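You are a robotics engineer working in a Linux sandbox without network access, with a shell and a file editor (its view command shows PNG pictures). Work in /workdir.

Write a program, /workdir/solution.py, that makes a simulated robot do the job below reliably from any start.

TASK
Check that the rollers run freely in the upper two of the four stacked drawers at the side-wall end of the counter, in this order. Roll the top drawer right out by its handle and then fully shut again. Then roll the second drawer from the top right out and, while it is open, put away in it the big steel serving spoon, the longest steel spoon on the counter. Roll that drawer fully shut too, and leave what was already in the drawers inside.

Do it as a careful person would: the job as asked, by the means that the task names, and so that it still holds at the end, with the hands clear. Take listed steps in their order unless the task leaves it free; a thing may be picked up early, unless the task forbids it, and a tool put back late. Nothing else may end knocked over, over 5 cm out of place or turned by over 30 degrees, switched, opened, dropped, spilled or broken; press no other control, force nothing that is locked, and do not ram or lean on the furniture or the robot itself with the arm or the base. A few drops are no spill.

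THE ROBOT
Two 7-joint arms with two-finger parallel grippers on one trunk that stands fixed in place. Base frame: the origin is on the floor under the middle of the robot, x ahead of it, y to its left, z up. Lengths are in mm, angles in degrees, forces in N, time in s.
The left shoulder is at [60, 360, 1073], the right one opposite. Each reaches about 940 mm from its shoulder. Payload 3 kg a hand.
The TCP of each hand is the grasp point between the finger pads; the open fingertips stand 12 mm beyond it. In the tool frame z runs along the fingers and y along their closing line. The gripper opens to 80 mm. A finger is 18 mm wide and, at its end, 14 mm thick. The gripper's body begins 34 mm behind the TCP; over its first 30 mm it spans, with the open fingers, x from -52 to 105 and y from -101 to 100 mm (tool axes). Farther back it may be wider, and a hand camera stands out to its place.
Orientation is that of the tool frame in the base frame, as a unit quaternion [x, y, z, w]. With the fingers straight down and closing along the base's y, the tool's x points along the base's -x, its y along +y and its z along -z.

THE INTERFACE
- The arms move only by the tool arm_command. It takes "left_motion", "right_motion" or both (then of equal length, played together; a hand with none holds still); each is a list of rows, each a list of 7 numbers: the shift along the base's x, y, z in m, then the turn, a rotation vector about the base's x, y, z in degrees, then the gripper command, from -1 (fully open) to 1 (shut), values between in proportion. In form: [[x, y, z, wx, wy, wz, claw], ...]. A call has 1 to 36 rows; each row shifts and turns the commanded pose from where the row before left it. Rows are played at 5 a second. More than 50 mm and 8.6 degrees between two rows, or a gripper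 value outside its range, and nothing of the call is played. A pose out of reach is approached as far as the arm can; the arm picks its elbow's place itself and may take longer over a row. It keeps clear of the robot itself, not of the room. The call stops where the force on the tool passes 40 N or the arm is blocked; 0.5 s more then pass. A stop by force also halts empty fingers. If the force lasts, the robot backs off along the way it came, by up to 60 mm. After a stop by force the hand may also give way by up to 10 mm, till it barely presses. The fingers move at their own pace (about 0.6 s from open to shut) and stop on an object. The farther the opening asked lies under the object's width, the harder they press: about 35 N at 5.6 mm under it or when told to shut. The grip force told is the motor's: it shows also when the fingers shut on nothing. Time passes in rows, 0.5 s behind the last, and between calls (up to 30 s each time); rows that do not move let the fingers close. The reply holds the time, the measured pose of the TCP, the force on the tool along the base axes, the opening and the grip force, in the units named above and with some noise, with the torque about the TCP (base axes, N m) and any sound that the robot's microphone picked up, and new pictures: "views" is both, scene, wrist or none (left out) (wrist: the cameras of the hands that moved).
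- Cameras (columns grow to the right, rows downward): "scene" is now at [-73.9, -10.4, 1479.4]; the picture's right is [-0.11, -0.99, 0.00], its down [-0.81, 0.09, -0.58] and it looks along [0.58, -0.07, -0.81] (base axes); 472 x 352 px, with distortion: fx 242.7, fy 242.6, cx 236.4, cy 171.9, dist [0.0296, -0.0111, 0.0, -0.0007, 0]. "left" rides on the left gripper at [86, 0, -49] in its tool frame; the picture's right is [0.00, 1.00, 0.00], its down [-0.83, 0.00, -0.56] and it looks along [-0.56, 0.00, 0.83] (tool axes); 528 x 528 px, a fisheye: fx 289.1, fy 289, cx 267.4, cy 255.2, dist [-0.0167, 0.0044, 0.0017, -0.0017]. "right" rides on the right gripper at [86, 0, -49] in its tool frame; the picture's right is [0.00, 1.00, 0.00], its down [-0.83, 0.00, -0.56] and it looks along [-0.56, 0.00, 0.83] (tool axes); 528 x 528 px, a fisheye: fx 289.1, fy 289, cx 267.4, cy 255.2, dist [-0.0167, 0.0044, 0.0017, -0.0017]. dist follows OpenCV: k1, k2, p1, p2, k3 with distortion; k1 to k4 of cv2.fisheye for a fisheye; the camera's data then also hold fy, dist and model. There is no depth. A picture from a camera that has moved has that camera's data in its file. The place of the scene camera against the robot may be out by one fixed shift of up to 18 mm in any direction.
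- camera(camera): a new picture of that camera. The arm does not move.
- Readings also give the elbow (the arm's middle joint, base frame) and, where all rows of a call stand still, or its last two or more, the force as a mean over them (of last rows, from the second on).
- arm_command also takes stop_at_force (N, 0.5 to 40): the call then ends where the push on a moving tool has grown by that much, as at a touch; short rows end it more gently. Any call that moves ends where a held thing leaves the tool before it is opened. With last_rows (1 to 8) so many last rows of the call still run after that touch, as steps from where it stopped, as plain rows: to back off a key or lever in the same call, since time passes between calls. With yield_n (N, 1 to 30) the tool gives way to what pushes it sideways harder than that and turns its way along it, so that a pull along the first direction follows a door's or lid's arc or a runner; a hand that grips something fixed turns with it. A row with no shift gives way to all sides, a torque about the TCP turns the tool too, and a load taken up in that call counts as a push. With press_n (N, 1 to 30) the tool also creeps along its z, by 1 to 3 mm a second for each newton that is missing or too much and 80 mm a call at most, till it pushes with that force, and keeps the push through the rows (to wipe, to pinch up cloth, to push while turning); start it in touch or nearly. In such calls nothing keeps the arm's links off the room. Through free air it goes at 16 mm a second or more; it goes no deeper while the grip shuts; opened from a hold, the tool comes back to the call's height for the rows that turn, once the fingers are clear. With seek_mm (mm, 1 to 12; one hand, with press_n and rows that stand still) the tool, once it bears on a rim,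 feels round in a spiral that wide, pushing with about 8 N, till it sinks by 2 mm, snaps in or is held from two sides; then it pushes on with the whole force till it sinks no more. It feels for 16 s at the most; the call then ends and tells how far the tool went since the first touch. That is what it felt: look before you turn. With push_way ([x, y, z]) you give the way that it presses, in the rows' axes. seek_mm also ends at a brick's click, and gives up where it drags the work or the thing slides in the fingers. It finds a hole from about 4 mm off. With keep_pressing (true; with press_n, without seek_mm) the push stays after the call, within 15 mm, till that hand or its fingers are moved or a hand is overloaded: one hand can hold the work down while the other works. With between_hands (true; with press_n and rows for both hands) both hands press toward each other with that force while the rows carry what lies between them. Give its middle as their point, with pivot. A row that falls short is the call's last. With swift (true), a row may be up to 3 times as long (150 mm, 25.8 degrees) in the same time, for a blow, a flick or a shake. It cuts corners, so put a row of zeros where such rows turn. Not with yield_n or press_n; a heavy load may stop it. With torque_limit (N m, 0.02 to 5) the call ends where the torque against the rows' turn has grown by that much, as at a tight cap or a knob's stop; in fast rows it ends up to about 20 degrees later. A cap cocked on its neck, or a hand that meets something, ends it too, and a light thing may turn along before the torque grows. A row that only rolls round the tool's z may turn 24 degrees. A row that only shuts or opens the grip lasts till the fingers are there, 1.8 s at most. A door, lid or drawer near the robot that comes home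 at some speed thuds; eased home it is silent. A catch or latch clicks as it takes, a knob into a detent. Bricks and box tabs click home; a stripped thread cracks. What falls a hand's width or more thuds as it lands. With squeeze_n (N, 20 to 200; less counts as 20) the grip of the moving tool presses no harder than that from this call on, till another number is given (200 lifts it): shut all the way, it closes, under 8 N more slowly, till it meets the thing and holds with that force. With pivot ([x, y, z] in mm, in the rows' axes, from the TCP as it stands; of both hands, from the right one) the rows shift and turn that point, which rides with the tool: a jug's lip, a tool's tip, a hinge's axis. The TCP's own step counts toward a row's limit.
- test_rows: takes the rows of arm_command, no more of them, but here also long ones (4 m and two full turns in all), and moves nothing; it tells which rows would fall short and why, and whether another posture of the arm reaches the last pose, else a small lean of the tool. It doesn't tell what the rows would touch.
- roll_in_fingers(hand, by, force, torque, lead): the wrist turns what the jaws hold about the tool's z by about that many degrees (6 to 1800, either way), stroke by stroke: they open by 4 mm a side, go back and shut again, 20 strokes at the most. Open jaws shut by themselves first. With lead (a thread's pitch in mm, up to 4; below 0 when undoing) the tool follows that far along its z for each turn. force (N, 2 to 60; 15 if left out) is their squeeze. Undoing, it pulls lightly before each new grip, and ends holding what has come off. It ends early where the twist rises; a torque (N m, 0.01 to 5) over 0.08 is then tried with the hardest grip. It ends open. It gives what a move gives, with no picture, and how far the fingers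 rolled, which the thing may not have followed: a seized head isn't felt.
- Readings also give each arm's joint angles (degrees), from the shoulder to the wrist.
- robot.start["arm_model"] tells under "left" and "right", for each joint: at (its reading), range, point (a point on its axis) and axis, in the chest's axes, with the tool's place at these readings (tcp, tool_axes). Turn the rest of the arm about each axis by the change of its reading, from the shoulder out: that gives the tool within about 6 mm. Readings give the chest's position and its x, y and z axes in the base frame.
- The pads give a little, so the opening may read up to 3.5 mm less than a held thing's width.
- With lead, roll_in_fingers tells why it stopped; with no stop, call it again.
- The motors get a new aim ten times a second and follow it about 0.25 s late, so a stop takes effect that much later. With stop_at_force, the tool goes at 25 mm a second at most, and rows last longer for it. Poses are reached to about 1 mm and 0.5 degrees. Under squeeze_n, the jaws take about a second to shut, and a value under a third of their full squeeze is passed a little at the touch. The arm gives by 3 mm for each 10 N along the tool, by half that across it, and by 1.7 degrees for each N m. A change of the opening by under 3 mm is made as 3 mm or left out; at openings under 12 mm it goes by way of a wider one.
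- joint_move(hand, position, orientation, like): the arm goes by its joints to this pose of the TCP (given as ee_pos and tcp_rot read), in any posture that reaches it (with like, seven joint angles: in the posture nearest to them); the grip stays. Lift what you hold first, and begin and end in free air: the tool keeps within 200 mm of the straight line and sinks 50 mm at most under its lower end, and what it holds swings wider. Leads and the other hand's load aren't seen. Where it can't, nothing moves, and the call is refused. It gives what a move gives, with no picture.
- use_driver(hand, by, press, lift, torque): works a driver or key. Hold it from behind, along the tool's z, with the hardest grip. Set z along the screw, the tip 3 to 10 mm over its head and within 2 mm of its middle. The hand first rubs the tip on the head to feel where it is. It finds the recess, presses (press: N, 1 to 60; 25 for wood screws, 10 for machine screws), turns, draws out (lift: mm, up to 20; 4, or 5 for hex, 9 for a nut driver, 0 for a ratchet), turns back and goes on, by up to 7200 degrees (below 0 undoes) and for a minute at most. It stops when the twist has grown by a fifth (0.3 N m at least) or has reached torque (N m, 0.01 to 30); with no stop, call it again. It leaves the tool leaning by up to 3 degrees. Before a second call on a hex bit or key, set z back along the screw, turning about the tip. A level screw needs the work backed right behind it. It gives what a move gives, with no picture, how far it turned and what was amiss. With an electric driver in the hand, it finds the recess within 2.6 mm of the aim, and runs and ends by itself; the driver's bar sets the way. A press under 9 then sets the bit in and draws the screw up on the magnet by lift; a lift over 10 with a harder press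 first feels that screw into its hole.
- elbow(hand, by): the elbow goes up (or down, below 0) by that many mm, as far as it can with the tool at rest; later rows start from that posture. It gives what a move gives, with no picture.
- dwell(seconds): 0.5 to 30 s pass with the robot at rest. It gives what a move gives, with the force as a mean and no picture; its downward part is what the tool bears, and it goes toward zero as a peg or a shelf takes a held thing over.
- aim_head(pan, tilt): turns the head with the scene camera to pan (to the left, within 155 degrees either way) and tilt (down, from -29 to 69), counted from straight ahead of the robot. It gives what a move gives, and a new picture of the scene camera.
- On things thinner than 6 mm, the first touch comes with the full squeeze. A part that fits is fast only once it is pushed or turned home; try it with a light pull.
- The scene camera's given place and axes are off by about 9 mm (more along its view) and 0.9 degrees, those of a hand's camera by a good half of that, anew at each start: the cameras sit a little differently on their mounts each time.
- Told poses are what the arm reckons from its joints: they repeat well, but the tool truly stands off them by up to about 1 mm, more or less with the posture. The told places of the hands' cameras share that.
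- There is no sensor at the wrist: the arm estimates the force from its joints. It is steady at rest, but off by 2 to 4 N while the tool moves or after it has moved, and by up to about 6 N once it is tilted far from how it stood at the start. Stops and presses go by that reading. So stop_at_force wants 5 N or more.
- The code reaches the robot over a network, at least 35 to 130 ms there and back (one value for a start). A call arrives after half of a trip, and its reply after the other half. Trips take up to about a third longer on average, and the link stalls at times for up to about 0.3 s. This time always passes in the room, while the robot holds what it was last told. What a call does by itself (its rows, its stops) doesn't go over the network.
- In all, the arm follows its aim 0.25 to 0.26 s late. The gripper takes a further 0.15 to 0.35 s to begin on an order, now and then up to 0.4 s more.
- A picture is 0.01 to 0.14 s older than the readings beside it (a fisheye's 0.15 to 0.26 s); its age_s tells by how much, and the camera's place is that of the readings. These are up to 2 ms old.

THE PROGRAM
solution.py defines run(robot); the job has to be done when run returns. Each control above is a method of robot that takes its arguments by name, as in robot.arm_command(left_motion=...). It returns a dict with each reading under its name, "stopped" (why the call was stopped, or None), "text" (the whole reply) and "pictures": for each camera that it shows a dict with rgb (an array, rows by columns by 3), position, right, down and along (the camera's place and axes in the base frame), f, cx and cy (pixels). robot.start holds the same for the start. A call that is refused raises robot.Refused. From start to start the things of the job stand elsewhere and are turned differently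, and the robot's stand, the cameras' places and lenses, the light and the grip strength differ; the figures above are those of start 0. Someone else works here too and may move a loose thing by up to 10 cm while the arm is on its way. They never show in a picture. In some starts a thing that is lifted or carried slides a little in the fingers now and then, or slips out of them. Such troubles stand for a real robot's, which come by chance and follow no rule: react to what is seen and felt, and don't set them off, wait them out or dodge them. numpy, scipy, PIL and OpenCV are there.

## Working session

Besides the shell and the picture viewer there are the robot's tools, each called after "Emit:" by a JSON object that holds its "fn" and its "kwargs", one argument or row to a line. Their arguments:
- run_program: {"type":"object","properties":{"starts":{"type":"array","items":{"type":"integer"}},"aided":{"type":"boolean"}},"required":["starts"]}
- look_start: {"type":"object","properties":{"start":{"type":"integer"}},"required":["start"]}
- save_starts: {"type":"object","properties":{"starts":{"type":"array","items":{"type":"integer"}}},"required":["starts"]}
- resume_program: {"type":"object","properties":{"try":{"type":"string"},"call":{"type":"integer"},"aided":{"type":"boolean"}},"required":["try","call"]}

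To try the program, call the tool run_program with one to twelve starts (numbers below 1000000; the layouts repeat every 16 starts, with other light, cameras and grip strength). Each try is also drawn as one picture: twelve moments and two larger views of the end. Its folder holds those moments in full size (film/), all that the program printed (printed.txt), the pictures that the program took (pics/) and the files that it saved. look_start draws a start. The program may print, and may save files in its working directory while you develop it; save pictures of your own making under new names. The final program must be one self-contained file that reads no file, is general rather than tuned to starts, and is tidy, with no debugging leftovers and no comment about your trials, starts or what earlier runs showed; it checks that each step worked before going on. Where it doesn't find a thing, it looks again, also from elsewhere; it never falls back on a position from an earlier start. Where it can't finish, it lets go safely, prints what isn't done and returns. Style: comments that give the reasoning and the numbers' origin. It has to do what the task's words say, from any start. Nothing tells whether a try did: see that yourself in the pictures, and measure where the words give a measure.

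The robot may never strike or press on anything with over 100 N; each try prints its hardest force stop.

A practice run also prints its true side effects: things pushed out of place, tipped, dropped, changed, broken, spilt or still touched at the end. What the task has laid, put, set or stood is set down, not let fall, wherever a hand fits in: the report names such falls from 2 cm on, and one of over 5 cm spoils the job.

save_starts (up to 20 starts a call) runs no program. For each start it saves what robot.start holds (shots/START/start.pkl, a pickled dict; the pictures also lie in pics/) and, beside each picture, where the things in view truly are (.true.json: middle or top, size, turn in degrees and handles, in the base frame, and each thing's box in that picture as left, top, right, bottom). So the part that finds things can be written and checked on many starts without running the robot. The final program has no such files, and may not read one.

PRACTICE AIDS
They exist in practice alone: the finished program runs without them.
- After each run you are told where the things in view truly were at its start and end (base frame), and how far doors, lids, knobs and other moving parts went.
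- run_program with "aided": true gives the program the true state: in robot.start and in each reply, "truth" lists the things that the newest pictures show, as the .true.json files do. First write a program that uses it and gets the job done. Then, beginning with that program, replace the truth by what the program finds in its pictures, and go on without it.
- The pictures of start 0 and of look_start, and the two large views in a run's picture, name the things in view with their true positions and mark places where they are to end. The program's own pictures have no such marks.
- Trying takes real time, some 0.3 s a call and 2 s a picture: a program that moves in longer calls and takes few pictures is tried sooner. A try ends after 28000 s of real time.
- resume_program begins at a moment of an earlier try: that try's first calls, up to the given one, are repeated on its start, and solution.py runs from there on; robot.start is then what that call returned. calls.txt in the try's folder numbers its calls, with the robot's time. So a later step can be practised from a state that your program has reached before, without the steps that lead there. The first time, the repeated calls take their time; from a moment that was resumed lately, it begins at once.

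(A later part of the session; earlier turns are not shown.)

```bash
cd /workdir && cat build.sh && wc -l src/*.py && cat src/10_model.py src/20_motion.py
```

```text
#!/bin/bash
# build.sh [final]
cd /workdir
if [ "$1" = final ]; then cat src/*.py | grep -v '#DEV$' > solution.py; else cat src/*.py > solution.py; fi
python3 -m py_compile solution.py && rm -rf __pycache__
  152 src/10_model.py
  184 src/20_motion.py
   66 src/30_view.py
  123 src/40_stack.py
   88 src/50_spoon.py
   52 src/55_lanes.py
  252 src/60_job.py
  240 src/70_putaway.py
   40 src/80_run.py
 1197 total
import itertools
from collections import namedtuple

import cv2
import numpy as np
from scipy import ndimage, optimize
from scipy.spatial.transform import Rotation

UP = np.array([0.0, 0.0, 1.0])

# The furniture, in mm, measured in hand-camera pictures and by touch. It is given in the
# stack's own axes: a along the counter toward the side wall, n out of the drawers, z up,
# with the origin on the floor under the middle of the handle bars.
HANDLE_Z = (797.0, 653.0, 509.0, 406.0)
TRAVEL = 475.0
FRONT_N = -24.0
FRONT_HALF = (285.0, 70.0)
COUNTER_N, COUNTER_Z = -10.0, 905.0
WALL_A = 290.0
# Dishes crowd the back of the counter, behind this n and up to this height.
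DISHES_N, DISHES_Z = -295.0, 970.0
# Inside the second drawer: its floor, half its width, and how far behind the handle the
# front and back walls stand.
FLOOR_Z, INSIDE_HALF, INSIDE_FRONT, INSIDE_BACK = 617.0, 255.0, 75.0, 550.0

# The robot's own deck (a plate that carries both arms), measured in head-camera pictures.
DECK = (-220.0, -490.0, 712.0), (170.0, 490.0, 740.0)


# One leg of a path: the pose at its end, how far the two drawers are out by then (None: as
# they stand now) and how far the elbow is swung up on the way.
Leg = namedtuple("Leg", "position orientation slid rise", defaults=(None, 0.0))


class Trouble(Exception):
    """A step could not be done; the message says why."""


class NoWay(Trouble):
    """No clear path was found; the hand is in free air."""


def unit(v):
    return v / np.linalg.norm(v, axis=-1, keepdims=True)


def turn(axis, degrees):
    return Rotation.from_rotvec(np.asarray(axis) * degrees, degrees=True).as_matrix()


def tool_axes(z, x):
    """The tool orientation with the fingers along z and the camera on the side of x."""
    z = unit(z)
    x = unit(x - z * (x @ z))
    return np.stack([x, np.cross(z, x), z], 1)


def box_distance(points, low, high):
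    out = np.maximum(np.array(low) - points, points - np.array(high))
    return np.linalg.norm(np.maximum(out, 0), axis=-1) + np.minimum(out.max(-1), 0)


class Stack:
    """Where the stack of drawers stands in the base frame."""

    def __init__(self, x, y, heading):
        self.place = np.array([x, y, heading])
        self.origin = np.array([x, y, 0.0])
        self.n = np.array([np.cos(heading), np.sin(heading), 0.0])
        self.a = np.cross(self.n, UP)
        self.axes = np.stack([self.a, self.n, UP])

    def point(self, local):
        return self.origin + np.asarray(local, float) @ self.axes

    def local(self, points):
        return (np.asarray(points, float) - self.origin) @ self.axes.T


class ArmModel:
    """Kinematics of one arm and balls that cover its links, for many postures at once."""

    def __init__(self, model, chest):
        self.zero, self.limits = np.radians(model["at"]), np.radians(model["range"])
        self.points, self.axes = np.array(model["point"]) + chest, unit(np.array(model["axis"]))
        self.tcp = np.array(model["tcp"]) + chest
        self.tool = Rotation.from_matrix(np.array(model["tool_axes"]).T).as_matrix()
        self.cross = np.cross(np.eye(3)[None], self.axes[:, None])
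        p, axis, down = self.points, self.axes, self.tool[:, 2]
        upper = unit(p[2] - p[1])
        fore = axis[4] * np.sign(axis[4] @ (p[4] - p[3]))
        bulge = axis[5] * np.sign(axis[5] @ np.cross(down, p[4] - p[6]))
        wrist_top = p[6] - down * ((p[6] - p[4]) @ down)
        # (joint that carries it, centre, radius); sizes from pictures of the arms and hands.
        balls = [(1, p[1] + d * upper, 62) for d in (100, 170, 240)]
        balls += [(3, p[3] + d * axis[3], 58) for d in (-60, 0, 60)]
        balls += [(4, p[4] - d * fore + side * bulge, r) for d, side, r in (
            (290, 0, 60), (220, 0, 60), (150, 70, 45), (80, 85, 40), (0, 80, 52), (0, 20, 55))]
        balls += [(5, wrist_top + d * down, 48) for d in (-35, 15)] + [(6, wrist_top + 70 * down, 50)]
        hand = [(0, y, -52, 21) for y in (-83, -42, 0, 42, 83)]
        hand += [(0, y, -85, 28) for y in (-72, -30, 30, 72)] + [(0, y, -122, 32) for y in (-55, 55)]
        hand += [(88, 0, -53, 21), (55, 0, -78, 12), (-40, 0, -50, 17), (-40, 0, -72, 17)]
        hand += [(0, y, -4, 18) for y in (-42, 0, 42)]  # the last three: where the fingers may be
        balls += [(6, self.tcp + self.tool @ ball[:3], ball[3]) for ball in hand]
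        self.link, self.centres, self.radii = (np.array(column) for column in zip(*balls))

    def _frames(self, q):
        rot, shift = np.tile(np.eye(3), (len(q), 1, 1)), np.zeros((len(q), 3))
        rots, shifts = [], []
        for i, k in enumerate(self.cross):
            angle = (q[:, i] - self.zero[i])[:, None, None]
            step = np.eye(3) + np.sin(angle) * k + (1 - np.cos(angle)) * (k @ k)
            shift = shift + np.einsum("nij,nj->ni", rot, self.points[i] - step @ self.points[i])
            rot = rot @ step
            rots.append(rot)
            shifts.append(shift)
        return np.stack(rots, 1), np.stack(shifts, 1)

    def balls(self, q):
        rots, shifts = self._frames(q)
        return np.einsum("nkij,kj->nki", rots[:, self.link], self.centres) + shifts[:, self.link]

    def follow(self, q, position, orientation, rise):
        """The postures that a small step to these poses leads to, and the miss in mm.

        The robot's controller takes the least joint motion, and so does this. With a rise,
        the elbow is also swung up by that many mm in the way that leaves the tool at rest.
        """
        lever = 300.0  # mm that weigh as much as a radian
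        for iteration in range(4):
            rots, shifts = self._frames(q)
            tcp = rots[:, 6] @ self.tcp + shifts[:, 6]
            rest = orientation @ (rots[:, 6] @ self.tool).transpose(0, 2, 1)
            twist = (rest - rest.transpose(0, 2, 1))[:, (2, 0, 1), (1, 2, 0)] / 2
            error = np.concatenate([(position - tcp) / lever, twist], 1)
            axes = np.einsum("nkij,kj->nki", rots, self.axes)
            pivots = np.einsum("nkij,kj->nki", rots, self.points) + shifts
            jac = np.concatenate([np.cross(axes, tcp[:, None] - pivots) / lever, axes], 2)
            gram = jac.transpose(0, 2, 1) @ jac + 2e-4 * np.eye(6)
            step = (jac @ np.linalg.solve(gram, error[..., None]))[..., 0]
            if iteration == 0 and rise.any():
                idle = np.linalg.svd(jac)[0][..., 6]
                lift = (np.cross(axes, pivots[:, 3:4] - pivots)[..., 2] * idle)[:, :3].sum(1)
                # Near the top of its circle the elbow gains little for much swing, and stops there.
                step += idle * np.clip(rise * lift / (lift ** 2 + 20.0 ** 2), -0.15, 0.15)[:, None]
            q = q + np.clip(step, -0.3, 0.3)
        return q, lever * np.linalg.norm(error, axis=1)

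    def slack(self, q):
        """Degrees left to the nearest joint limit, or to the stretched elbow at 27 degrees."""
        to_limits = np.minimum(q - self.limits[:, 0], self.limits[:, 1] - q).min(1)
        return np.degrees(np.minimum(to_limits, q[:, 3] - np.radians(27)))


class Hand:
    """One arm: its readings, rehearsal of moves against the room, and the moves themselves."""

    def __init__(self, job, name):
        self.job, self.name = job, name
        start = job.robot.start
        self.model = ArmModel(start["arm_model"][name], np.array(start["chest position"]))
        self.claw = -1.0
        self.dbg = [np.zeros(9999)] * 3  #DEV

    def reading(self, what):
        return np.array(self.job.state[f"{self.name}_{what}"], float)

    @property
    def position(self):
        return self.reading("ee_pos")

    @property
    def orientation(self):
        return Rotation.from_quat(self.reading("tcp_rot")).as_matrix()

    @property
    def width(self):
        return float(self.reading("gripper_width"))

    @property
    def joints(self):
        return np.radians(self.reading("joint angles"))

    def clearance(self, q, slid, with_fingers):
        """The least gaps in mm from the arm to the room or the rest of the robot, and to the dishes."""
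        model, balls = self.model, self.model.balls(q)
        local = self.job.stack.local(balls)
        far, (half_width, half_height) = 3000, FRONT_HALF
        gaps = [WALL_A - local[..., 0], box_distance(balls, *DECK),
                box_distance(local, (-far, -far, COUNTER_Z - 37), (far, COUNTER_N, COUNTER_Z)),
                box_distance(local, (-far, -far, 0), (far, FRONT_N, COUNTER_Z))]
        for z, out in zip(HANDLE_Z, slid):
            front = FRONT_N + out
            if out > 1:
                # Side walls, the floor with flat utensils on it, the front wall and its panel.
                gaps += [box_distance(local, (low, -far, z - half_height), (high, front, z + top)) for low, high, top in (
                    (-half_width, -INSIDE_HALF, 50), (INSIDE_HALF, half_width, 50), (-half_width, half_width, -20))]
                gaps.append(box_distance(local, (-half_width, out - INSIDE_FRONT, z - half_height), (half_width, front, z + 50)))
                gaps.append(box_distance(local, (-half_width, front - 25, z - half_height), (half_width, front, z + half_height)))
            gaps.append(box_distance(local, (-72, front, z - 6), (72, out + 6, z + 6)))
        for hand in self.job.hands.values():
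            shoulder = hand.model.points[0]
            post = box_distance(balls, shoulder - 333 * UP, shoulder) - 80
            gaps.append(np.where(model.link >= 4, post, far) if hand is self else post)
            if hand is not self:
                others = hand.model.balls(hand.joints[None])[0]
                apart = np.sqrt(np.maximum((balls ** 2).sum(-1)[..., None] + (others ** 2).sum(-1)
                                           - 2 * balls @ others.T, 0))
                gaps.append((apart - hand.model.radii).min(-1) - 20)
        dishes = box_distance(local, (-far, -far, 0), (far, DISHES_N, DISHES_Z))
        return [(gap - model.radii)[:, :None if with_fingers else -3].min(1) for gap in (np.min(gaps, 0), dishes)]

    def rehearse(self, paths):
        """Rates paths of equally many legs from where the arm stands; -inf where one fails.

        A path is as good as its tightest place: gaps count up to 30 mm and joint slack up to
        18 degrees. Length, and time spent near things, break the ties. The dishes fill only
        a part of their zone, so coming near that costs dearly but rules no path out.
        """
        count = len(paths)
        q, alive = np.tile(self.joints, (count, 1)), np.arange(count)
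        (gap, dish_gap, slack), cost = np.full((3, count), np.inf), np.zeros(count)
        position, orientation = np.tile(self.position, (count, 1)), np.tile(self.orientation, (count, 1, 1))
        slid = np.array(self.job.slid)
        for number, legs in enumerate(zip(*paths)):
            goal, goal_orientation, goal_slid, rise = (np.array(column) for column in zip(*legs))
            goal_slid = slid if goal_slid[0] is None else goal_slid[0]
            swing = Rotation.from_matrix(goal_orientation @ orientation.transpose(0, 2, 1)).as_rotvec()
            length = np.max([np.linalg.norm(goal - position, axis=1) / 35,
                             np.linalg.norm(swing, axis=1) / 0.15, np.abs(rise) / 15], 0)
            steps = int(length[alive].max()) + 1
            for t in np.arange(1, steps + 1) / steps:
                aim = Rotation.from_rotvec(t * swing[alive]).as_matrix() @ orientation[alive]
                q[alive], miss = self.model.follow(
                    q[alive], (position + t * (goal - position))[alive], aim, rise[alive] / steps)
                # Two legs lead through free air; after those, the fingers are meant to touch things.
                here, to_dishes = self.clearance(q[alive], slid + t * (goal_slid - slid), number < 2)
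                gap[alive] = np.minimum(gap[alive], np.where(miss < 3, here, -1))
                dish_gap[alive] = np.minimum(dish_gap[alive], to_dishes)
                slack[alive] = np.minimum(slack[alive], self.model.slack(q[alive]))
                cost[alive] += length[alive] / steps * (0.05 + np.clip(60 - here, 0, 60) / 300)
                alive = alive[(gap[alive] > 8) & (slack[alive] > 0)]  # corners jut 8 mm out of the balls
                if not len(alive):
                    return np.full(count, -np.inf)
            position, orientation, slid = goal, goal_orientation, goal_slid
        merit = np.full(count, -np.inf)
        merit[alive] = (np.minimum(gap, 30) + 1.5 * np.minimum(slack, 18) + np.minimum(dish_gap - 15, 0) - cost)[alive]
        self.dbg = (gap, slack, dish_gap)  #DEV
        return merit

    def vias(self, goal, count):
        """Poses by which to go to a goal: the halfway pose, then ever wider detours."""
        swing = Rotation.from_matrix(goal.orientation @ self.orientation.T).as_rotvec()
        angle, dice = np.linalg.norm(swing), self.job.dice
        for k in range(count):
            spread = min(k / 4, 1.0)
            # A wrist near its limit may have to roll the long way round.
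            way = swing * (1 - 2 * np.pi / angle) if angle > 1.7 and k % 2 else swing
            detour = self.job.stack.point(dice.uniform((-130, -40, -40), (80, 180, 160))) - self.job.stack.origin
            share = 0.5 + spread * dice.uniform(-0.5, 0.5)
            part = Rotation.from_rotvec(spread * dice.normal(0, 0.25, 3)) * Rotation.from_rotvec(way / 2)
            yield Leg(self.position + share * (goal.position - self.position) + spread * detour,
                      part.as_matrix() @ self.orientation)

    def plan(self, options, tries):
        """Tries options (penalty, legs), each by several ways to its first leg.

        Returns each option's merit, and its legs with the best way there in front.
        """
        paths = [[via, *legs] for _, legs in options for via in self.vias(legs[0], tries)]
        merits = self.rehearse(paths).reshape(len(options), tries) - [[penalty] for penalty, _ in options]
        best = int(np.argmax(merits))  #DEV
        if np.isfinite(merits.max()): self.job.log('plan', self.name, best // tries, 'merit %.0f gap %.0f slack %.0f dish %.0f' % (merits.max(), self.dbg[0][best], self.dbg[1][best], self.dbg[2][best]), np.isfinite(merits).sum(), merits.size)  #DEV
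        return merits.max(1), [paths[i * tries + k] for i, k in enumerate(merits.argmax(1))]

    def travel(self, options, what, legs=1):
        """Goes by the best way through the first legs of the best option; returns its index."""
        for _ in range(3):
            for tries in (max(4, 120 // len(options)), max(16, 600 // len(options))):
                merits, paths = self.plan(options, tries)
                if merits.max() > 25:  # room enough, and no need for the wider search
                    break
            best = int(np.argmax(merits))
            if not np.isfinite(merits[best]):
                break
            # Where the controller finds another posture than the rehearsed one, the arm may fall
            # short of a leg's end; the way is then planned anew from there.
            if all(self.reaches(leg, what) for leg in paths[best][:legs + 1]):
                self.job.log('at', what, self.job.stack.local(self.position).round(), np.degrees(self.joints).round())  #DEV
                return best
            self.job.log('MISS', what, self.job.stack.local(self.position).round(), np.degrees(self.joints).round())  #DEV
        raise NoWay(f"the {self.name} arm has no clear way to {what}")

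    def reaches(self, leg, what):
        if leg.rise:
            self.job.state = self.job.robot.elbow(hand=self.name, by=float(leg.rise))
        if stopped := self.move(leg.position, leg.orientation, speed=180):
            raise Trouble(f"the {self.name} arm was stopped on its way to {what} ({stopped})")
        askew = Rotation.from_matrix(leg.orientation @ self.orientation.T).magnitude()
        return np.linalg.norm(self.position - leg.position) < 5 and askew < np.radians(3)

    def command(self, rows, **options):
        self.job.state = self.job.robot.arm_command(**{f"{self.name}_motion": rows}, **options)
        if self.job.state["stopped"]: self.job.log('  stop', self.name, self.job.stack.local(self.position).round(1), self.width, self.job.state["stopped"][:110], self.job.state.get('heard'))  #DEV
        return self.job.state["stopped"]

    def move(self, position, orientation=None, speed=150, **options):
        """Goes straight to a pose at this many mm/s; returns why it was stopped, if it was."""
        shift = position - self.position
        swing = np.zeros(3) if orientation is None else Rotation.from_matrix(
            orientation @ self.orientation.T).as_rotvec(degrees=True)
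        # Five rows a second; at the top speed of 180 a row turns 8.2 of the allowed 8.6 degrees.
        count = int(max(np.linalg.norm(shift) / (speed / 5), np.linalg.norm(swing) / (speed / 22))) + 1
        row = [*(shift / count / 1000).tolist(), *(swing / count).tolist(), self.claw]
        for done in range(0, count, 36):
            if stopped := self.command([row] * min(36, count - done), **options):
                return stopped
        return None

    def feel(self, position, orientation=None, force=8, **options):
        """Creeps to a pose, but stops at a touch."""
        return self.move(position, orientation, speed=25, stop_at_force=force, **options)

    def set_opening(self, width, **options):
        """The fingers begin up to 0.75 s late and need 0.6 s, so 1.6 s of still rows are played."""
        self.claw = 1 - width / 40
        if self.command([[0] * 6 + [self.claw]] * 8, **options):
            self.command([[0] * 6 + [self.claw]] * 8, **options)  # a stop also halts the fingers

    def view(self):
        self.job.state = self.job.robot.dwell(seconds=0.5)  # pictures are up to 0.26 s old
        reply = self.job.robot.camera(camera=self.name)  #DEV
        self.job.note(reply)  #DEV
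        return View(self.name, reply["pictures"][self.name], self.job.state, self.job.mounts)  #DEV
        picture = self.job.robot.camera(camera=self.name)["pictures"][self.name]
        return View(self.name, picture, self.job.state, self.job.mounts)
```

```bash
cd /workdir && cat src/60_job.py src/80_run.py
```

```text
class Job:
    """What is known of the scene, shared by the work on the drawers and on the spoon."""

    WAIT_Z = 1130.0  # a hand at this height is well clear of the drawers and of all on the counter

    def __init__(self, robot):
        self.robot, self.state = robot, robot.start
        self.dice = np.random.default_rng(0)
        self.mounts = {name: np.zeros(6) for name in ("scene", "left", "right")}
        self.hands = {name: Hand(self, name) for name in ("left", "right")}
        self.stack, self.slid, self.handle_views = None, [0.0, 0.0], []
        # The stack is at the right-hand end of the counter, so the right arm reaches it best.
        self.reacher = self.hands["right"]

    def log(self, *a): print(self.state.get('time_s'), *a, file=open('log.txt', 'a'))  #DEV
    def note(self, reply):  #DEV
        import json  #DEV
        T = {t['name']: t for t in reply.get('truth') or []}; self.truth = getattr(self, 'truth', {}); self.truth.update(T)  #DEV
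        print(json.dumps(dict(time=reply.get('time_s'), stack=None if self.stack is None else list(self.stack.place), mounts={k: list(v) for k, v in self.mounts.items()}, slid=list(self.slid), width=self.reacher.width, spoon=T.get('serving spoon'), pos=[list(map(float, p['position'])) for p in reply['pictures'].values()])), file=open('views.txt', 'a'))  #DEV
        if 'serving spoon' in T and self.stack:  #DEV
            t = T['serving spoon']; u = turn(UP, t['yaw']) @ [1, 0, 0] @ self.stack.axes.T  #DEV
            self.log('    true spoon', self.stack.local(t['centre']).round(), round(np.degrees(np.arctan2(u[1], u[0]))), 'tilt', t['tilt'], t['foot_top_z'])  #DEV

    def views_from(self, hand, stations, what):
        """Looks down from each station (place of the fingers, camera's roll from n) that the arm can reach."""
        stack = self.stack
        for place, roll in stations:
            options = []
            for shift, lean, extra in itertools.product((0, -60, -120), (0, 0.3), (0, 30, -30)):
                orientation = tool_axes(lean * stack.a - UP, turn(UP, roll + extra) @ stack.n)
                options.append((abs(shift) / 10 + 10 * lean + abs(extra) / 3,
                                [Leg(stack.point(place) + shift * stack.a, orientation)]))
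            try:
                hand.travel(options, what)
            except NoWay:
                self.log('no way', place, roll)  #DEV
                continue
            yield hand.view()

    def survey(self, view):
        """Adds a view of the handles to the fit; returns how many of their points it shows."""
        self.handle_views.append((view, tuple(self.slid)))
        self.stack, counts = fit_stack(self.handle_views, self.stack, self.mounts)
        if getattr(self, 'truth', {}).get('top drawer'): self.log('fit', counts, self.stack.local(self.truth['top drawer']['handles'][0]).round(1), (self.stack.a @ self.truth['top drawer']['axis'] * 57.3).round(1), self.mounts[view.name].round(1))  #DEV
        return counts[-1]

    def find_stack(self):
        views = [View(name, picture, self.state, self.mounts) for name, picture in self.robot.start["pictures"].items()]
        self.note(self.robot.start)  #DEV
        for pan in (None, -10, -45, 25):
            if pan is not None:
                self.robot.aim_head(pan=pan, tilt=50)
                self.state = self.robot.dwell(seconds=0.5)
                views.append(View("scene", self.robot.camera(camera="scene")["pictures"]["scene"], self.state, self.mounts))
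            score, self.stack = search_stack(views)
            self.log('coarse', score)  #DEV
            if score > 1.3 and self.measure_stack():
                self.park()
                return
        raise Trouble("the stack of drawers was not found")

    def measure_stack(self):
        """Looks down the drawer fronts with the hand turned two ways; tells whether both views fit."""
        self.handle_views, good = [], 0
        stations = ((-60, 110, 1000), -30), ((-60, 110, 1000), 30), ((-140, 170, 1030), -40), ((0, 170, 1030), 20)
        for view in self.views_from(self.reacher, stations, "look at the handles"):
            if not good:
                score, stack = search_stack([view], near=self.stack)
                if score < 0.7:
                    continue
                self.stack = stack
            # Of the 92 points on the four handles, a true fit shows nearly all.
            if self.survey(view) >= 55:
                good += 1
            else:
                self.handle_views.pop()
            if good == 2:
                return True
        return False

    def park(self):
        """Takes the right hand up over the counter, out of the drawers' and the other arm's way."""
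        self.reacher.travel([(abs(a + 150) / 20 + abs(roll) / 30, [Leg(self.stack.point((a, -130, self.WAIT_Z)), tool_axes(
            -UP, turn(UP, roll) @ self.stack.n))]) for a in (-150, -250) for roll in (0, 60, -60)], "wait over the counter")


class Drawers:
    """Rolls the drawers out and in by their handles."""

    # Rolling takes 5 N and the force reading wanders by 4 N. A drawer that stops early is tried a little harder.
    FORCES = (11, 11, 15, 20, 25)

    def __init__(self, job):
        self.job, self.hand, self.holding, self.bar_offset = job, None, None, 0.0

    def free_travel(self):
        """How far a drawer can come out: the robot may stand so near that its deck is in the way."""
        stack = self.job.stack
        corner = stack.point((-FRONT_HALF[0], FRONT_N, 0))
        return min(TRAVEL, (corner[0] - DECK[1][0]) / max(-stack.n[0], 1e-6) + 12)

    def stand_off(self, drawer):
        """How far before the bar the fingers line up; at an open drawer the arm has little reach to spare."""
        return 45.0 if self.job.slid[drawer] > 20 else 70.0

    def grips(self, drawer):
        """Ways to hold a bar from above and below, each with the whole stroke that follows."""
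        stack, slid, options = self.job.stack, self.job.slid[drawer], []
        # An open drawer has only to be shut, and its handle may also be come at from 250 mm above.
        ends, drops = ((0.0,), (0, 250)) if slid > 20 else ((self.free_travel(), 0.0), (0,))
        for pitch, yaw, along, side, rise, drop in itertools.product(
                (0, 8, 16), (-30, -15, 0, 15, 30), (-45, 0, 45), (1, -1), (0, 10, 25, 100), drops):
            # Turned far, the hand clears the front only with its camera away and at the bar's end.
            if abs(yaw) > 15 and not yaw * side < 0 < yaw * along:
                continue
            orientation = tool_axes(-turn(stack.a, pitch) @ turn(UP, -yaw) @ stack.n, side * stack.a)
            # 3 mm short of the bar's axis, the bar lies in the middle of the pads.
            shut = stack.point((along, 0, HANDLE_Z[drawer])) - 3 * orientation[:, 2]
            before = shut + (slid + self.stand_off(drawer)) * stack.n
            legs = [Leg(before + drop * UP, orientation), Leg(before, orientation, None, rise),
                    Leg(shut + slid * stack.n, orientation)]
            legs += [Leg(shut + end * stack.n, orientation, np.eye(2)[drawer] * end) for end in ends]
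            options.append((abs(yaw) / 10 + abs(along) / 25 + 2 * (rise > 0), legs))
        return options

    def choose_hand(self):
        """The arm with more room for the second drawer's stroke, the harder one, does both drawers."""
        job = self.job
        self.hand = max(job.hands.values(), key=lambda hand: hand.plan(self.grips(1), 3)[0].max())
        if self.hand is job.reacher:
            # The left hand then has no work, and makes room: out to its own side, at its present height.
            idle = job.hands["left"]
            idle.travel([(0, [Leg(np.array([x, 600, idle.position[2]]), idle.orientation)]) for x in (400, 480)], "its side")

    def has_bar(self):
        return 7 < self.hand.width < 16  # the bar is 11 mm thick

    def locate(self, drawer):
        """Measures from above how far a drawer stands out; the right hand has the better reach for that."""
        job, hand = self.job, self.job.reacher
        hand.set_opening(80)
        n = max(job.slid[drawer], 70)
        stations = ((0, n - 20, 940), 0), ((-60, n + 60, 1000), -30), ((40, n - 100, 1000), 30)
        for view in job.views_from(hand, stations, "look at the handle"):
            out = measure_slid(view, job.stack, drawer, job.slid[drawer])
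            job.log('locate', job.slid[drawer], out)  #DEV
            if out is not None:
                job.slid[drawer] = out
                break
        if hand is not self.hand:
            job.park()

    def take(self, drawer):
        """Closes the fingers on a drawer's handle, and looks for that if they miss it."""
        job, hand = self.job, self.hand
        for attempt in range(3):
            if attempt:
                self.locate(drawer)
            hand.set_opening(40)
            options = self.grips(drawer)
            legs = options[hand.travel(options, "the handle", legs=2)][1]
            grip = job.stack.local(legs[2].position)
            if not any(job.slid):
                job.survey(hand.view())
            self.holding = drawer
            if not hand.feel(job.stack.point(grip), force=10):
                if WEAK: hand.set_opening(0, yield_n=6, squeeze_n=20)  #DEV
                hand.set_opening(0, yield_n=6)  # giving way lets the hand centre itself on the bar
                job.log('grip', hand.width, job.stack.local(hand.position).round(1), hand.reading('grasp_force'))  #DEV
                if self.has_bar():
                    self.bar_offset = job.stack.local(hand.position)[1] - job.slid[drawer]
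                    return
            self.release()
        raise Trouble("the fingers did not get hold of the handle")

    def release(self):
        back, self.holding = self.stand_off(self.holding), None
        self.hand.set_opening(40)
        self.hand.move(self.hand.position + back * self.job.stack.n, speed=100)

    def roll(self, goal, force):
        """Creeps the held drawer toward goal, or till it resists with this force.

        The hand gives way sideways, so that it follows the runners and does not fight them.
        """
        job, hand, drawer = self.job, self.hand, self.holding
        hand.feel(hand.position + (goal - job.slid[drawer]) * job.stack.n, force=force, yield_n=8)
        job.slid[drawer] = min(job.stack.local(hand.position)[1] - self.bar_offset, TRAVEL)
        job.log('roll', goal, force, round(job.slid[drawer], 1), hand.width, (hand.reading('contact_force') @ job.stack.axes.T).round(), job.state.get('heard'))  #DEV
        if not self.has_bar():
            self.release()
            self.locate(drawer)
            self.take(drawer)

    def hook_past_catch(self):
        """Draws the held drawer 40 mm out with the fingers shut behind the bar, then grips that again.

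        A weak grip slides off at less than the catch's 18 N. But the bar fits into the hollow behind
        the pads, and bears on their rear edge when the hand is 18.5 mm deeper in than for a grip.
        """
        job, hand, drawer = self.job, self.hand, self.holding
        a, _, z = job.stack.local(hand.position)
        hand.set_opening(30)
        hand.feel(job.stack.point((a, self.bar_offset - 22, z)), force=10)
        hand.set_opening(0, yield_n=6)
        job.log('HOOK', hand.width, job.stack.local(hand.position).round(1))  #DEV
        hand.feel(job.stack.point((a, self.bar_offset - 18.5 + 40, z)), force=30)
        out = job.stack.local(hand.position)[1] - self.bar_offset + 18.5
        job.slid[drawer] = out if out > 20 else 0.0  # from nearer than that, the catch draws it back in
        hand.set_opening(30)
        hand.move(job.stack.point((a, self.bar_offset + job.slid[drawer], z)), speed=25)
        hand.set_opening(0, yield_n=6)
        job.log('  regrip', hand.width, job.slid[drawer])  #DEV

    def pull_out(self, drawer):
        """Rolls a drawer out to its stop, and keeps hold of it."""
        job, limit = self.job, self.free_travel()
        if not self.hand:
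            self.choose_hand()
        self.take(drawer)
        # The catch holds with 18 N over the first 20 mm; a drawer that stands 30 N is not to be forced.
        self.roll(40, force=30)
        for _ in range(2):
            if job.slid[drawer] < 20:
                self.hook_past_catch()
        if job.slid[drawer] < 20:
            raise Trouble("the drawer does not open")
        for force in self.FORCES:
            self.roll(TRAVEL + 15, force)
            if job.slid[drawer] > limit - 25:
                if job.slid[drawer] < TRAVEL - 10:
                    print(f"Drawer {drawer + 1} meets the robot's own deck at {job.slid[drawer]:.0f} of {TRAVEL:.0f} mm.")
                return
        raise Trouble(f"the drawer sticks at {job.slid[drawer]:.0f} mm")

    def push_shut(self, drawer):
        """Eases a drawer home and lets go of it."""
        job = self.job
        if self.hand is not job.reacher and job.reacher.position[2] < job.WAIT_Z - 10:
            job.park()
        if self.holding != drawer:
            self.take(drawer)
        for force in self.FORCES:
            self.roll(-8, force)
            # The fingers may have slid a few mm on the bar; the catch draws in the last 10 mm anyway.
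            if job.slid[drawer] < 5:
                job.slid[drawer] = 0.0
                self.release()
                return
        raise Trouble(f"the drawer still stands out by {job.slid[drawer]:.0f} mm")


def attempt(robot, step):
    """Does a step and tells whether it worked; if it did not, prints why."""
    try:
        step()
    except (Trouble, robot.Refused) as trouble:
        print(f"Stopped: {trouble}.")
        print('TROUBLE', trouble, file=open('log.txt', 'a'))  #DEV
        return False
    return True


def run(robot):
    job = Job(robot)
    drawers = Drawers(job)

    def put_spoon_away():
        # The left hand keeps hold of the drawer meanwhile; the right one is needed for the spoon.
        if drawers.hand is job.reacher:
            drawers.release()
        Spooning(job).put_away()

    steps = {"find the drawers": job.find_stack,
             "roll the top drawer out": lambda: drawers.pull_out(0),
             "shut the top drawer": lambda: drawers.push_shut(0),
             "roll the second drawer out": lambda: drawers.pull_out(1),
             "lay the spoon in it": put_spoon_away,
             "shut the second drawer": lambda: drawers.push_shut(1)}
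    undone = list(steps)
    while undone and attempt(robot, steps[undone[0]]):
        undone.pop(0)
    # Whatever went wrong, no drawer is left open and no handle held, if that can be helped.
    for drawer, shutting in enumerate(("shut the top drawer", "shut the second drawer")):
        if job.slid[drawer] and attempt(robot, steps[shutting]):
            undone.remove(shutting)
    if drawers.holding is not None:
        attempt(robot, drawers.release)
    print(f"Not done: {'; '.join(undone)}." if undone else "Both drawers ran and are shut, with the spoon in the second.")
DROP, WEAK = False, False  #DEV
```

```bash
cd /workdir && cat src/70_putaway.py
```

```text
# A way to hold the spoon: whether the camera is over the bowl (1) or the handle (-1), and the
# hand's pitch, roll and yaw in degrees against the spoon, which lengthen the arm's reach.
Grip = namedtuple("Grip", "side pitch roll yaw")


class Fumble(Exception):
    """The spoon is not, or no longer, where it was thought to be."""


class Spooning:
    """Finds the spoon, picks it up and lays it in the open second drawer."""

    # In pictures the spoon's outline scores 0.39 to 0.76, and anything else on the counter 0.4 at most.
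    LIKELY, SURE = 0.36, 0.46
    HOVER = 150.0  # from this height the hand's camera sees the whole spoon
    CLEAR = 78.0  # lifted this far in the drawer, it is over the utensils and under the top drawer
    OVER_COUNTER = [((a, n, 1130), roll) for a, n, roll in (
        (-150, -130, 0), (-200, -130, 70), (0, -110, -20), (-350, -130, 0), (-150, -240, 20), (-550, -130, 0))]

    def __init__(self, job):
        self.job, self.hand, self.stack = job, job.reacher, job.stack
        self.out = job.slid[1]
        self.over_drawer = [((a, max(self.out * 0.45, 150), z), roll) for a, z, roll in (
            (-30, 900, 0), (0, 880, 70), (20, 880, -60))]
        # The spoon's tip lies 30 mm behind the front wall, or less to keep its end in the open.
        self.lane_n = max(self.out - INSIDE_FRONT - 164, min(122, self.out - INSIDE_FRONT - 148))
        self.lanes, self.way_back = [], []

    def survey_drawer(self):
        self.hand.set_opening(80)
        views = list(itertools.islice(self.job.views_from(self.hand, self.over_drawer, "look into the drawer"), 2))
        if not views:
            raise Trouble("the inside of the drawer could not be seen")
        lanes = free_lanes(views, self.stack, self.lane_n)
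        self.lanes = [lane for lane in lanes if lane.cost < lanes[0].cost + 10]
        self.job.log('lanes', ' '.join('%.1f:%d/%d/%d' % l for l in self.lanes))  #DEV

    def search(self, view):
        """The best match in a view: on the counter if the camera is over that, else in the drawer."""
        a, n, z = self.stack.local(view.pose()[0])
        if z > COUNTER_Z + 150:
            spoon = search_spoon(view, self.stack, COUNTER_Z, (a - 400, min(a + 400, WALL_A)), (-400, 10))
        else:
            # Nearer to a side wall, the gripper's body would not get down to it.
            spoon = search_spoon(view, self.stack, FLOOR_Z, (-160, 160),
                                 (max(self.out - INSIDE_BACK, -100), self.out - INSIDE_FRONT))
        self.job.log('search', spoon.middle.round(), spoon.angle, round(spoon.score, 2))  #DEV
        return spoon

    def find(self, stations):
        """Looks from station after station until it is sure; returns the best match."""
        best = Spoon(None, None, 0.0)
        for view in self.job.views_from(self.hand, stations, "look for the spoon"):
            best = max(best, self.search(view), key=lambda spoon: spoon.score)
            if best.score > self.SURE:
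                break
        if best.score < self.LIKELY:
            raise Trouble("the spoon is nowhere to be seen")
        return best

    def pose(self, middle, angle, grip, lifted=0.0):
        """The leg that holds a spoon, lying or lifted at this place and angle, with this grip."""
        way = self.stack.a * np.cos(np.radians(angle)) + self.stack.n * np.sin(np.radians(angle))
        level_way = turn(UP, grip.yaw) @ way
        orientation = turn(level_way, grip.roll) @ tool_axes(-UP, grip.side * level_way) @ turn((0, 1, 0), grip.pitch)
        # The fingertips' lowest corner stays 4 mm over the ground, or 2 mm where the hand leans.
        height = max(16, 2 + np.abs(orientation[2]) @ (9, GRIP_OPENING / 2 + 14, 12))
        return Leg(self.stack.point(middle) + GRIP_AT * way + (height + lifted) * UP, orientation)

    def picking(self, spoon, grip):
        return [self.pose(spoon.middle, spoon.angle, grip, lifted) for lifted in (self.HOVER, 0)]

    def carrying(self, spoon, grip, lane):
        """Legs from the pick to the floor of the drawer, all over the counter or the drawer."""
        # Shutting fingers turn the spoon square to themselves, so only their pitch is kept.
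        held = grip._replace(roll=lane.lean * np.sign(lane.angle), yaw=0)
        place = np.array([lane.a, self.lane_n, FLOOR_Z])
        # A drawer that the deck stops leaves less than the spoon's length open. The spoon then
        # comes down slantwise, and is turned under the top drawer, over the other utensils.
        entry, slant = place, 0
        if self.lane_n < 165:
            entry = np.array([lane.a, (self.out - INSIDE_FRONT + 6) / 2, FLOOR_Z])
            slant = 40 * np.sign(np.sin(np.radians(spoon.angle - lane.angle)) + 1e-6)
        if spoon.middle[2] == COUNTER_Z:
            # Forward first, so that the turning spoon keeps off the dishes behind.
            legs = [self.pose(spoon.middle + (0, forward, 0), spoon.angle, grip, 35) for forward in (0, 40)]
            legs.append(self.pose(entry, lane.angle + slant, held, 35 + COUNTER_Z - FLOOR_Z))
        else:
            # To the drawer's middle first, where it can turn without meeting a wall.
            middle = (np.clip(spoon.middle[0], -100, 100), entry[1], FLOOR_Z)
            legs = [self.pose((*at[:2], FLOOR_Z), spoon.angle, grip, self.CLEAR) for at in (spoon.middle, middle)]
        if slant:
            legs.append(self.pose(entry, lane.angle + slant, held, self.CLEAR))
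        return legs + [self.pose(place, lane.angle, held, lifted) for lifted in (self.CLEAR, 0)]

    def plan(self, spoon):
        """Goes over the spoon with the grip that best serves the whole way; returns it and the lane."""
        def awkward(grip):
            return abs(grip.pitch) / 3 + abs(grip.roll) / 1.5 + abs(grip.yaw) / 0.8

        grips = [Grip(*grip) for grip in itertools.product((1, -1), (0, 10, -12, -24), (0, 8, -8, 16, -16, 24, -24), (0, 20, -20))]
        merits, _ = self.hand.plan([(awkward(grip), self.picking(spoon, grip)) for grip in grips], 4)
        ranked = [grips[i] for i in np.argsort(-merits)]
        best = [grip for side in (1, -1) for grip in [grip for grip in ranked if grip.side == side][:4]]
        choices = list(itertools.product(best, self.lanes))
        options = [(awkward(grip) + lane.cost, self.picking(spoon, grip) + self.carrying(spoon, grip, lane)) for grip, lane in choices]
        grip, lane = choices[self.hand.travel(options, "the spoon")]
        self.job.log('choice', grip, '%.1f:%d/%d/%d' % lane)  #DEV
        return grip, lane

    def has_spoon(self):
        return self.hand.width > 1  # even turned on edge it is 2 mm thick

    def close_on(self, down, levels):
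        """Shuts the fingers at one level after another (mm over a pose) till they meet the handle."""
        hand = self.hand
        hand.claw = 1 - GRIP_OPENING / 40
        # The last 40 mm are felt, for the fingers would meet a spoon that has been moved since.
        if hand.move(down.position + (levels[0] + 40) * UP, down.orientation, speed=70):
            return
        for level in levels:
            hand.feel(down.position + level * UP)
            if hand.position[2] > down.position[2] + level + 3:
                return  # they stand on something
            hand.set_opening(0)
            self.job.log('  level', level, hand.width)  #DEV
            if self.has_spoon():
                break
            hand.set_opening(GRIP_OPENING)
        if level > 0:
            # So far only the fingertips may have it.
            hand.set_opening(GRIP_OPENING)
            hand.feel(hand.position - 10 * UP)
            hand.set_opening(0)

    def pick(self, spoon):
        """Takes the spoon by its handle's edges; returns its lane and the legs that lead there."""
        hand = self.hand
        for _ in range(4):
            grip, lane = self.plan(spoon)
            # Look again from close above: the spoon may have been moved meanwhile.
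            planned, spoon = spoon, self.search(hand.view())
            if spoon.score < self.LIKELY:
                raise Fumble
            if np.linalg.norm(spoon.middle - planned.middle) < 20 and abs((spoon.angle - planned.angle + 180) % 360 - 180) < 6:
                break
        else:
            raise Fumble
        # A spoon that fell may lie on other utensils, or on its face with its neck at the ground.
        self.close_on(self.picking(spoon, grip)[1], (0, -6) if spoon.middle[2] == COUNTER_Z else (48, 36, 24, 12, 0, -6))
        self.job.log('pick', hand.width, self.stack.local(hand.position).round(1), hand.reading('grasp_force'))  #DEV
        # The handle tapers, so its width tells where it is held: 8 mm at the neck, over 9.3 mm behind it.
        if not 6.5 < hand.width < 9.3:
            self.let_go()
            raise Fumble
        self.way_back = [Leg(hand.position, hand.orientation)]
        return lane, self.carrying(spoon, grip, lane)

    def check_hold(self, width):
        """A change of the width may be a slip that is still going on, so it is then read again."""
        if self.has_spoon() and abs(self.hand.width - width) > 1:
            self.job.log('width changed', self.hand.width)  #DEV
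            self.job.state = self.job.robot.dwell(seconds=0.5)
        if not self.has_spoon():
            self.job.log('SLIP', self.stack.local(self.hand.position).round(), self.job.state.get('heard'))  #DEV
            self.let_go()
            raise Fumble

    def carry(self, lane, legs):
        """Lays the held spoon down at the end of the legs, or back where it was if something is in the way."""
        hand = self.hand
        for leg in legs:
            width = hand.width
            if leg is legs[-1]:
                hand.feel(leg.position - 6 * UP, force=7)
                # A spoon that has slid down to the fingertips lands 15 mm early; any higher, it has met something.
                stopped = hand.position[2] > leg.position[2] + 18
            else:
                if DROP and leg is legs[2] and not getattr(self, 'dropped', 0):  #DEV
                    self.dropped = 1; t = np.random.default_rng().uniform(.35, 1); hand.move(hand.position + t * (leg.position - hand.position), Rotation.from_rotvec(t * Rotation.from_matrix(leg.orientation @ hand.orientation.T).as_rotvec()).as_matrix() @ hand.orientation, speed=110)  #DEV
                    self.job.log('PRACTICE DROP', t); hand.set_opening(20); hand.set_opening(0); self.check_hold(width)  #DEV
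                stopped = hand.move(leg.position, leg.orientation, speed=110)
            self.job.log('leg', self.stack.local(hand.position).round(), (hand.position - leg.position).round(1), hand.width)  #DEV
            self.check_hold(width)
            if stopped:
                self.lanes = [other for other in self.lanes if other is not lane] or self.lanes
                self.put_back()
                raise Fumble
            self.way_back.append(leg)
        self.let_go()

    def put_back(self):
        while len(self.way_back) > 1:
            leg = self.way_back.pop()
            self.hand.move(leg.position, leg.orientation, speed=110)
        self.hand.feel(self.way_back[0].position - 6 * UP, force=7)
        self.let_go()

    def let_go(self):
        self.hand.set_opening(GRIP_OPENING)
        self.way_back = []
        above = self.stack.local(self.hand.position)[2]
        self.hand.move(self.hand.position + min(self.HOVER, 1080 - above) * UP, speed=100)
        self.hand.set_opening(80)

    def lies_in(self, lane):
        """Whether the spoon is seen within 30 mm and 12 degrees of its lane."""
        along, out = (middle + np.arange(-30, 31.0, 2) for middle in (lane.a, self.lane_n))
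        views = itertools.chain([self.hand.view()], self.job.views_from(self.hand, self.over_drawer, "look into the drawer"))
        for view in views:
            spoon = match_spoon(view, self.stack, FLOOR_Z, along, out, lane.angle + np.arange(-12, 12.1, 2), 1.5)
            self.job.log('lies', spoon.middle.round(), spoon.angle, round(spoon.score, 2))  #DEV
            if spoon.score > self.LIKELY:
                return True
        return False

    def put_away(self):
        """A spoon that slips is sought and taken again, even from the drawer: it is to be laid, not dropped."""
        self.survey_drawer()
        stations, tries_in_drawer = self.OVER_COUNTER, 0
        for _ in range(10):
            spoon = self.find(stations)
            tries_in_drawer += spoon.middle[2] == FLOOR_Z
            if tries_in_drawer > 3:  # more groping would only stir up the other utensils
                raise Trouble("the spoon fell into the drawer and could not be laid straight")
            try:
                lane, legs = self.pick(spoon)
                # From here on it may also fall into the drawer.
                stations = self.OVER_COUNTER[:2] + self.over_drawer + self.OVER_COUNTER[2:]
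                self.carry(lane, legs)
            except (Fumble, NoWay):
                continue
            finally:
                if self.way_back:  # still held, after an error
                    self.put_back()
            if self.lies_in(lane):
                return
        raise Trouble("the spoon could not be reached or held")
```

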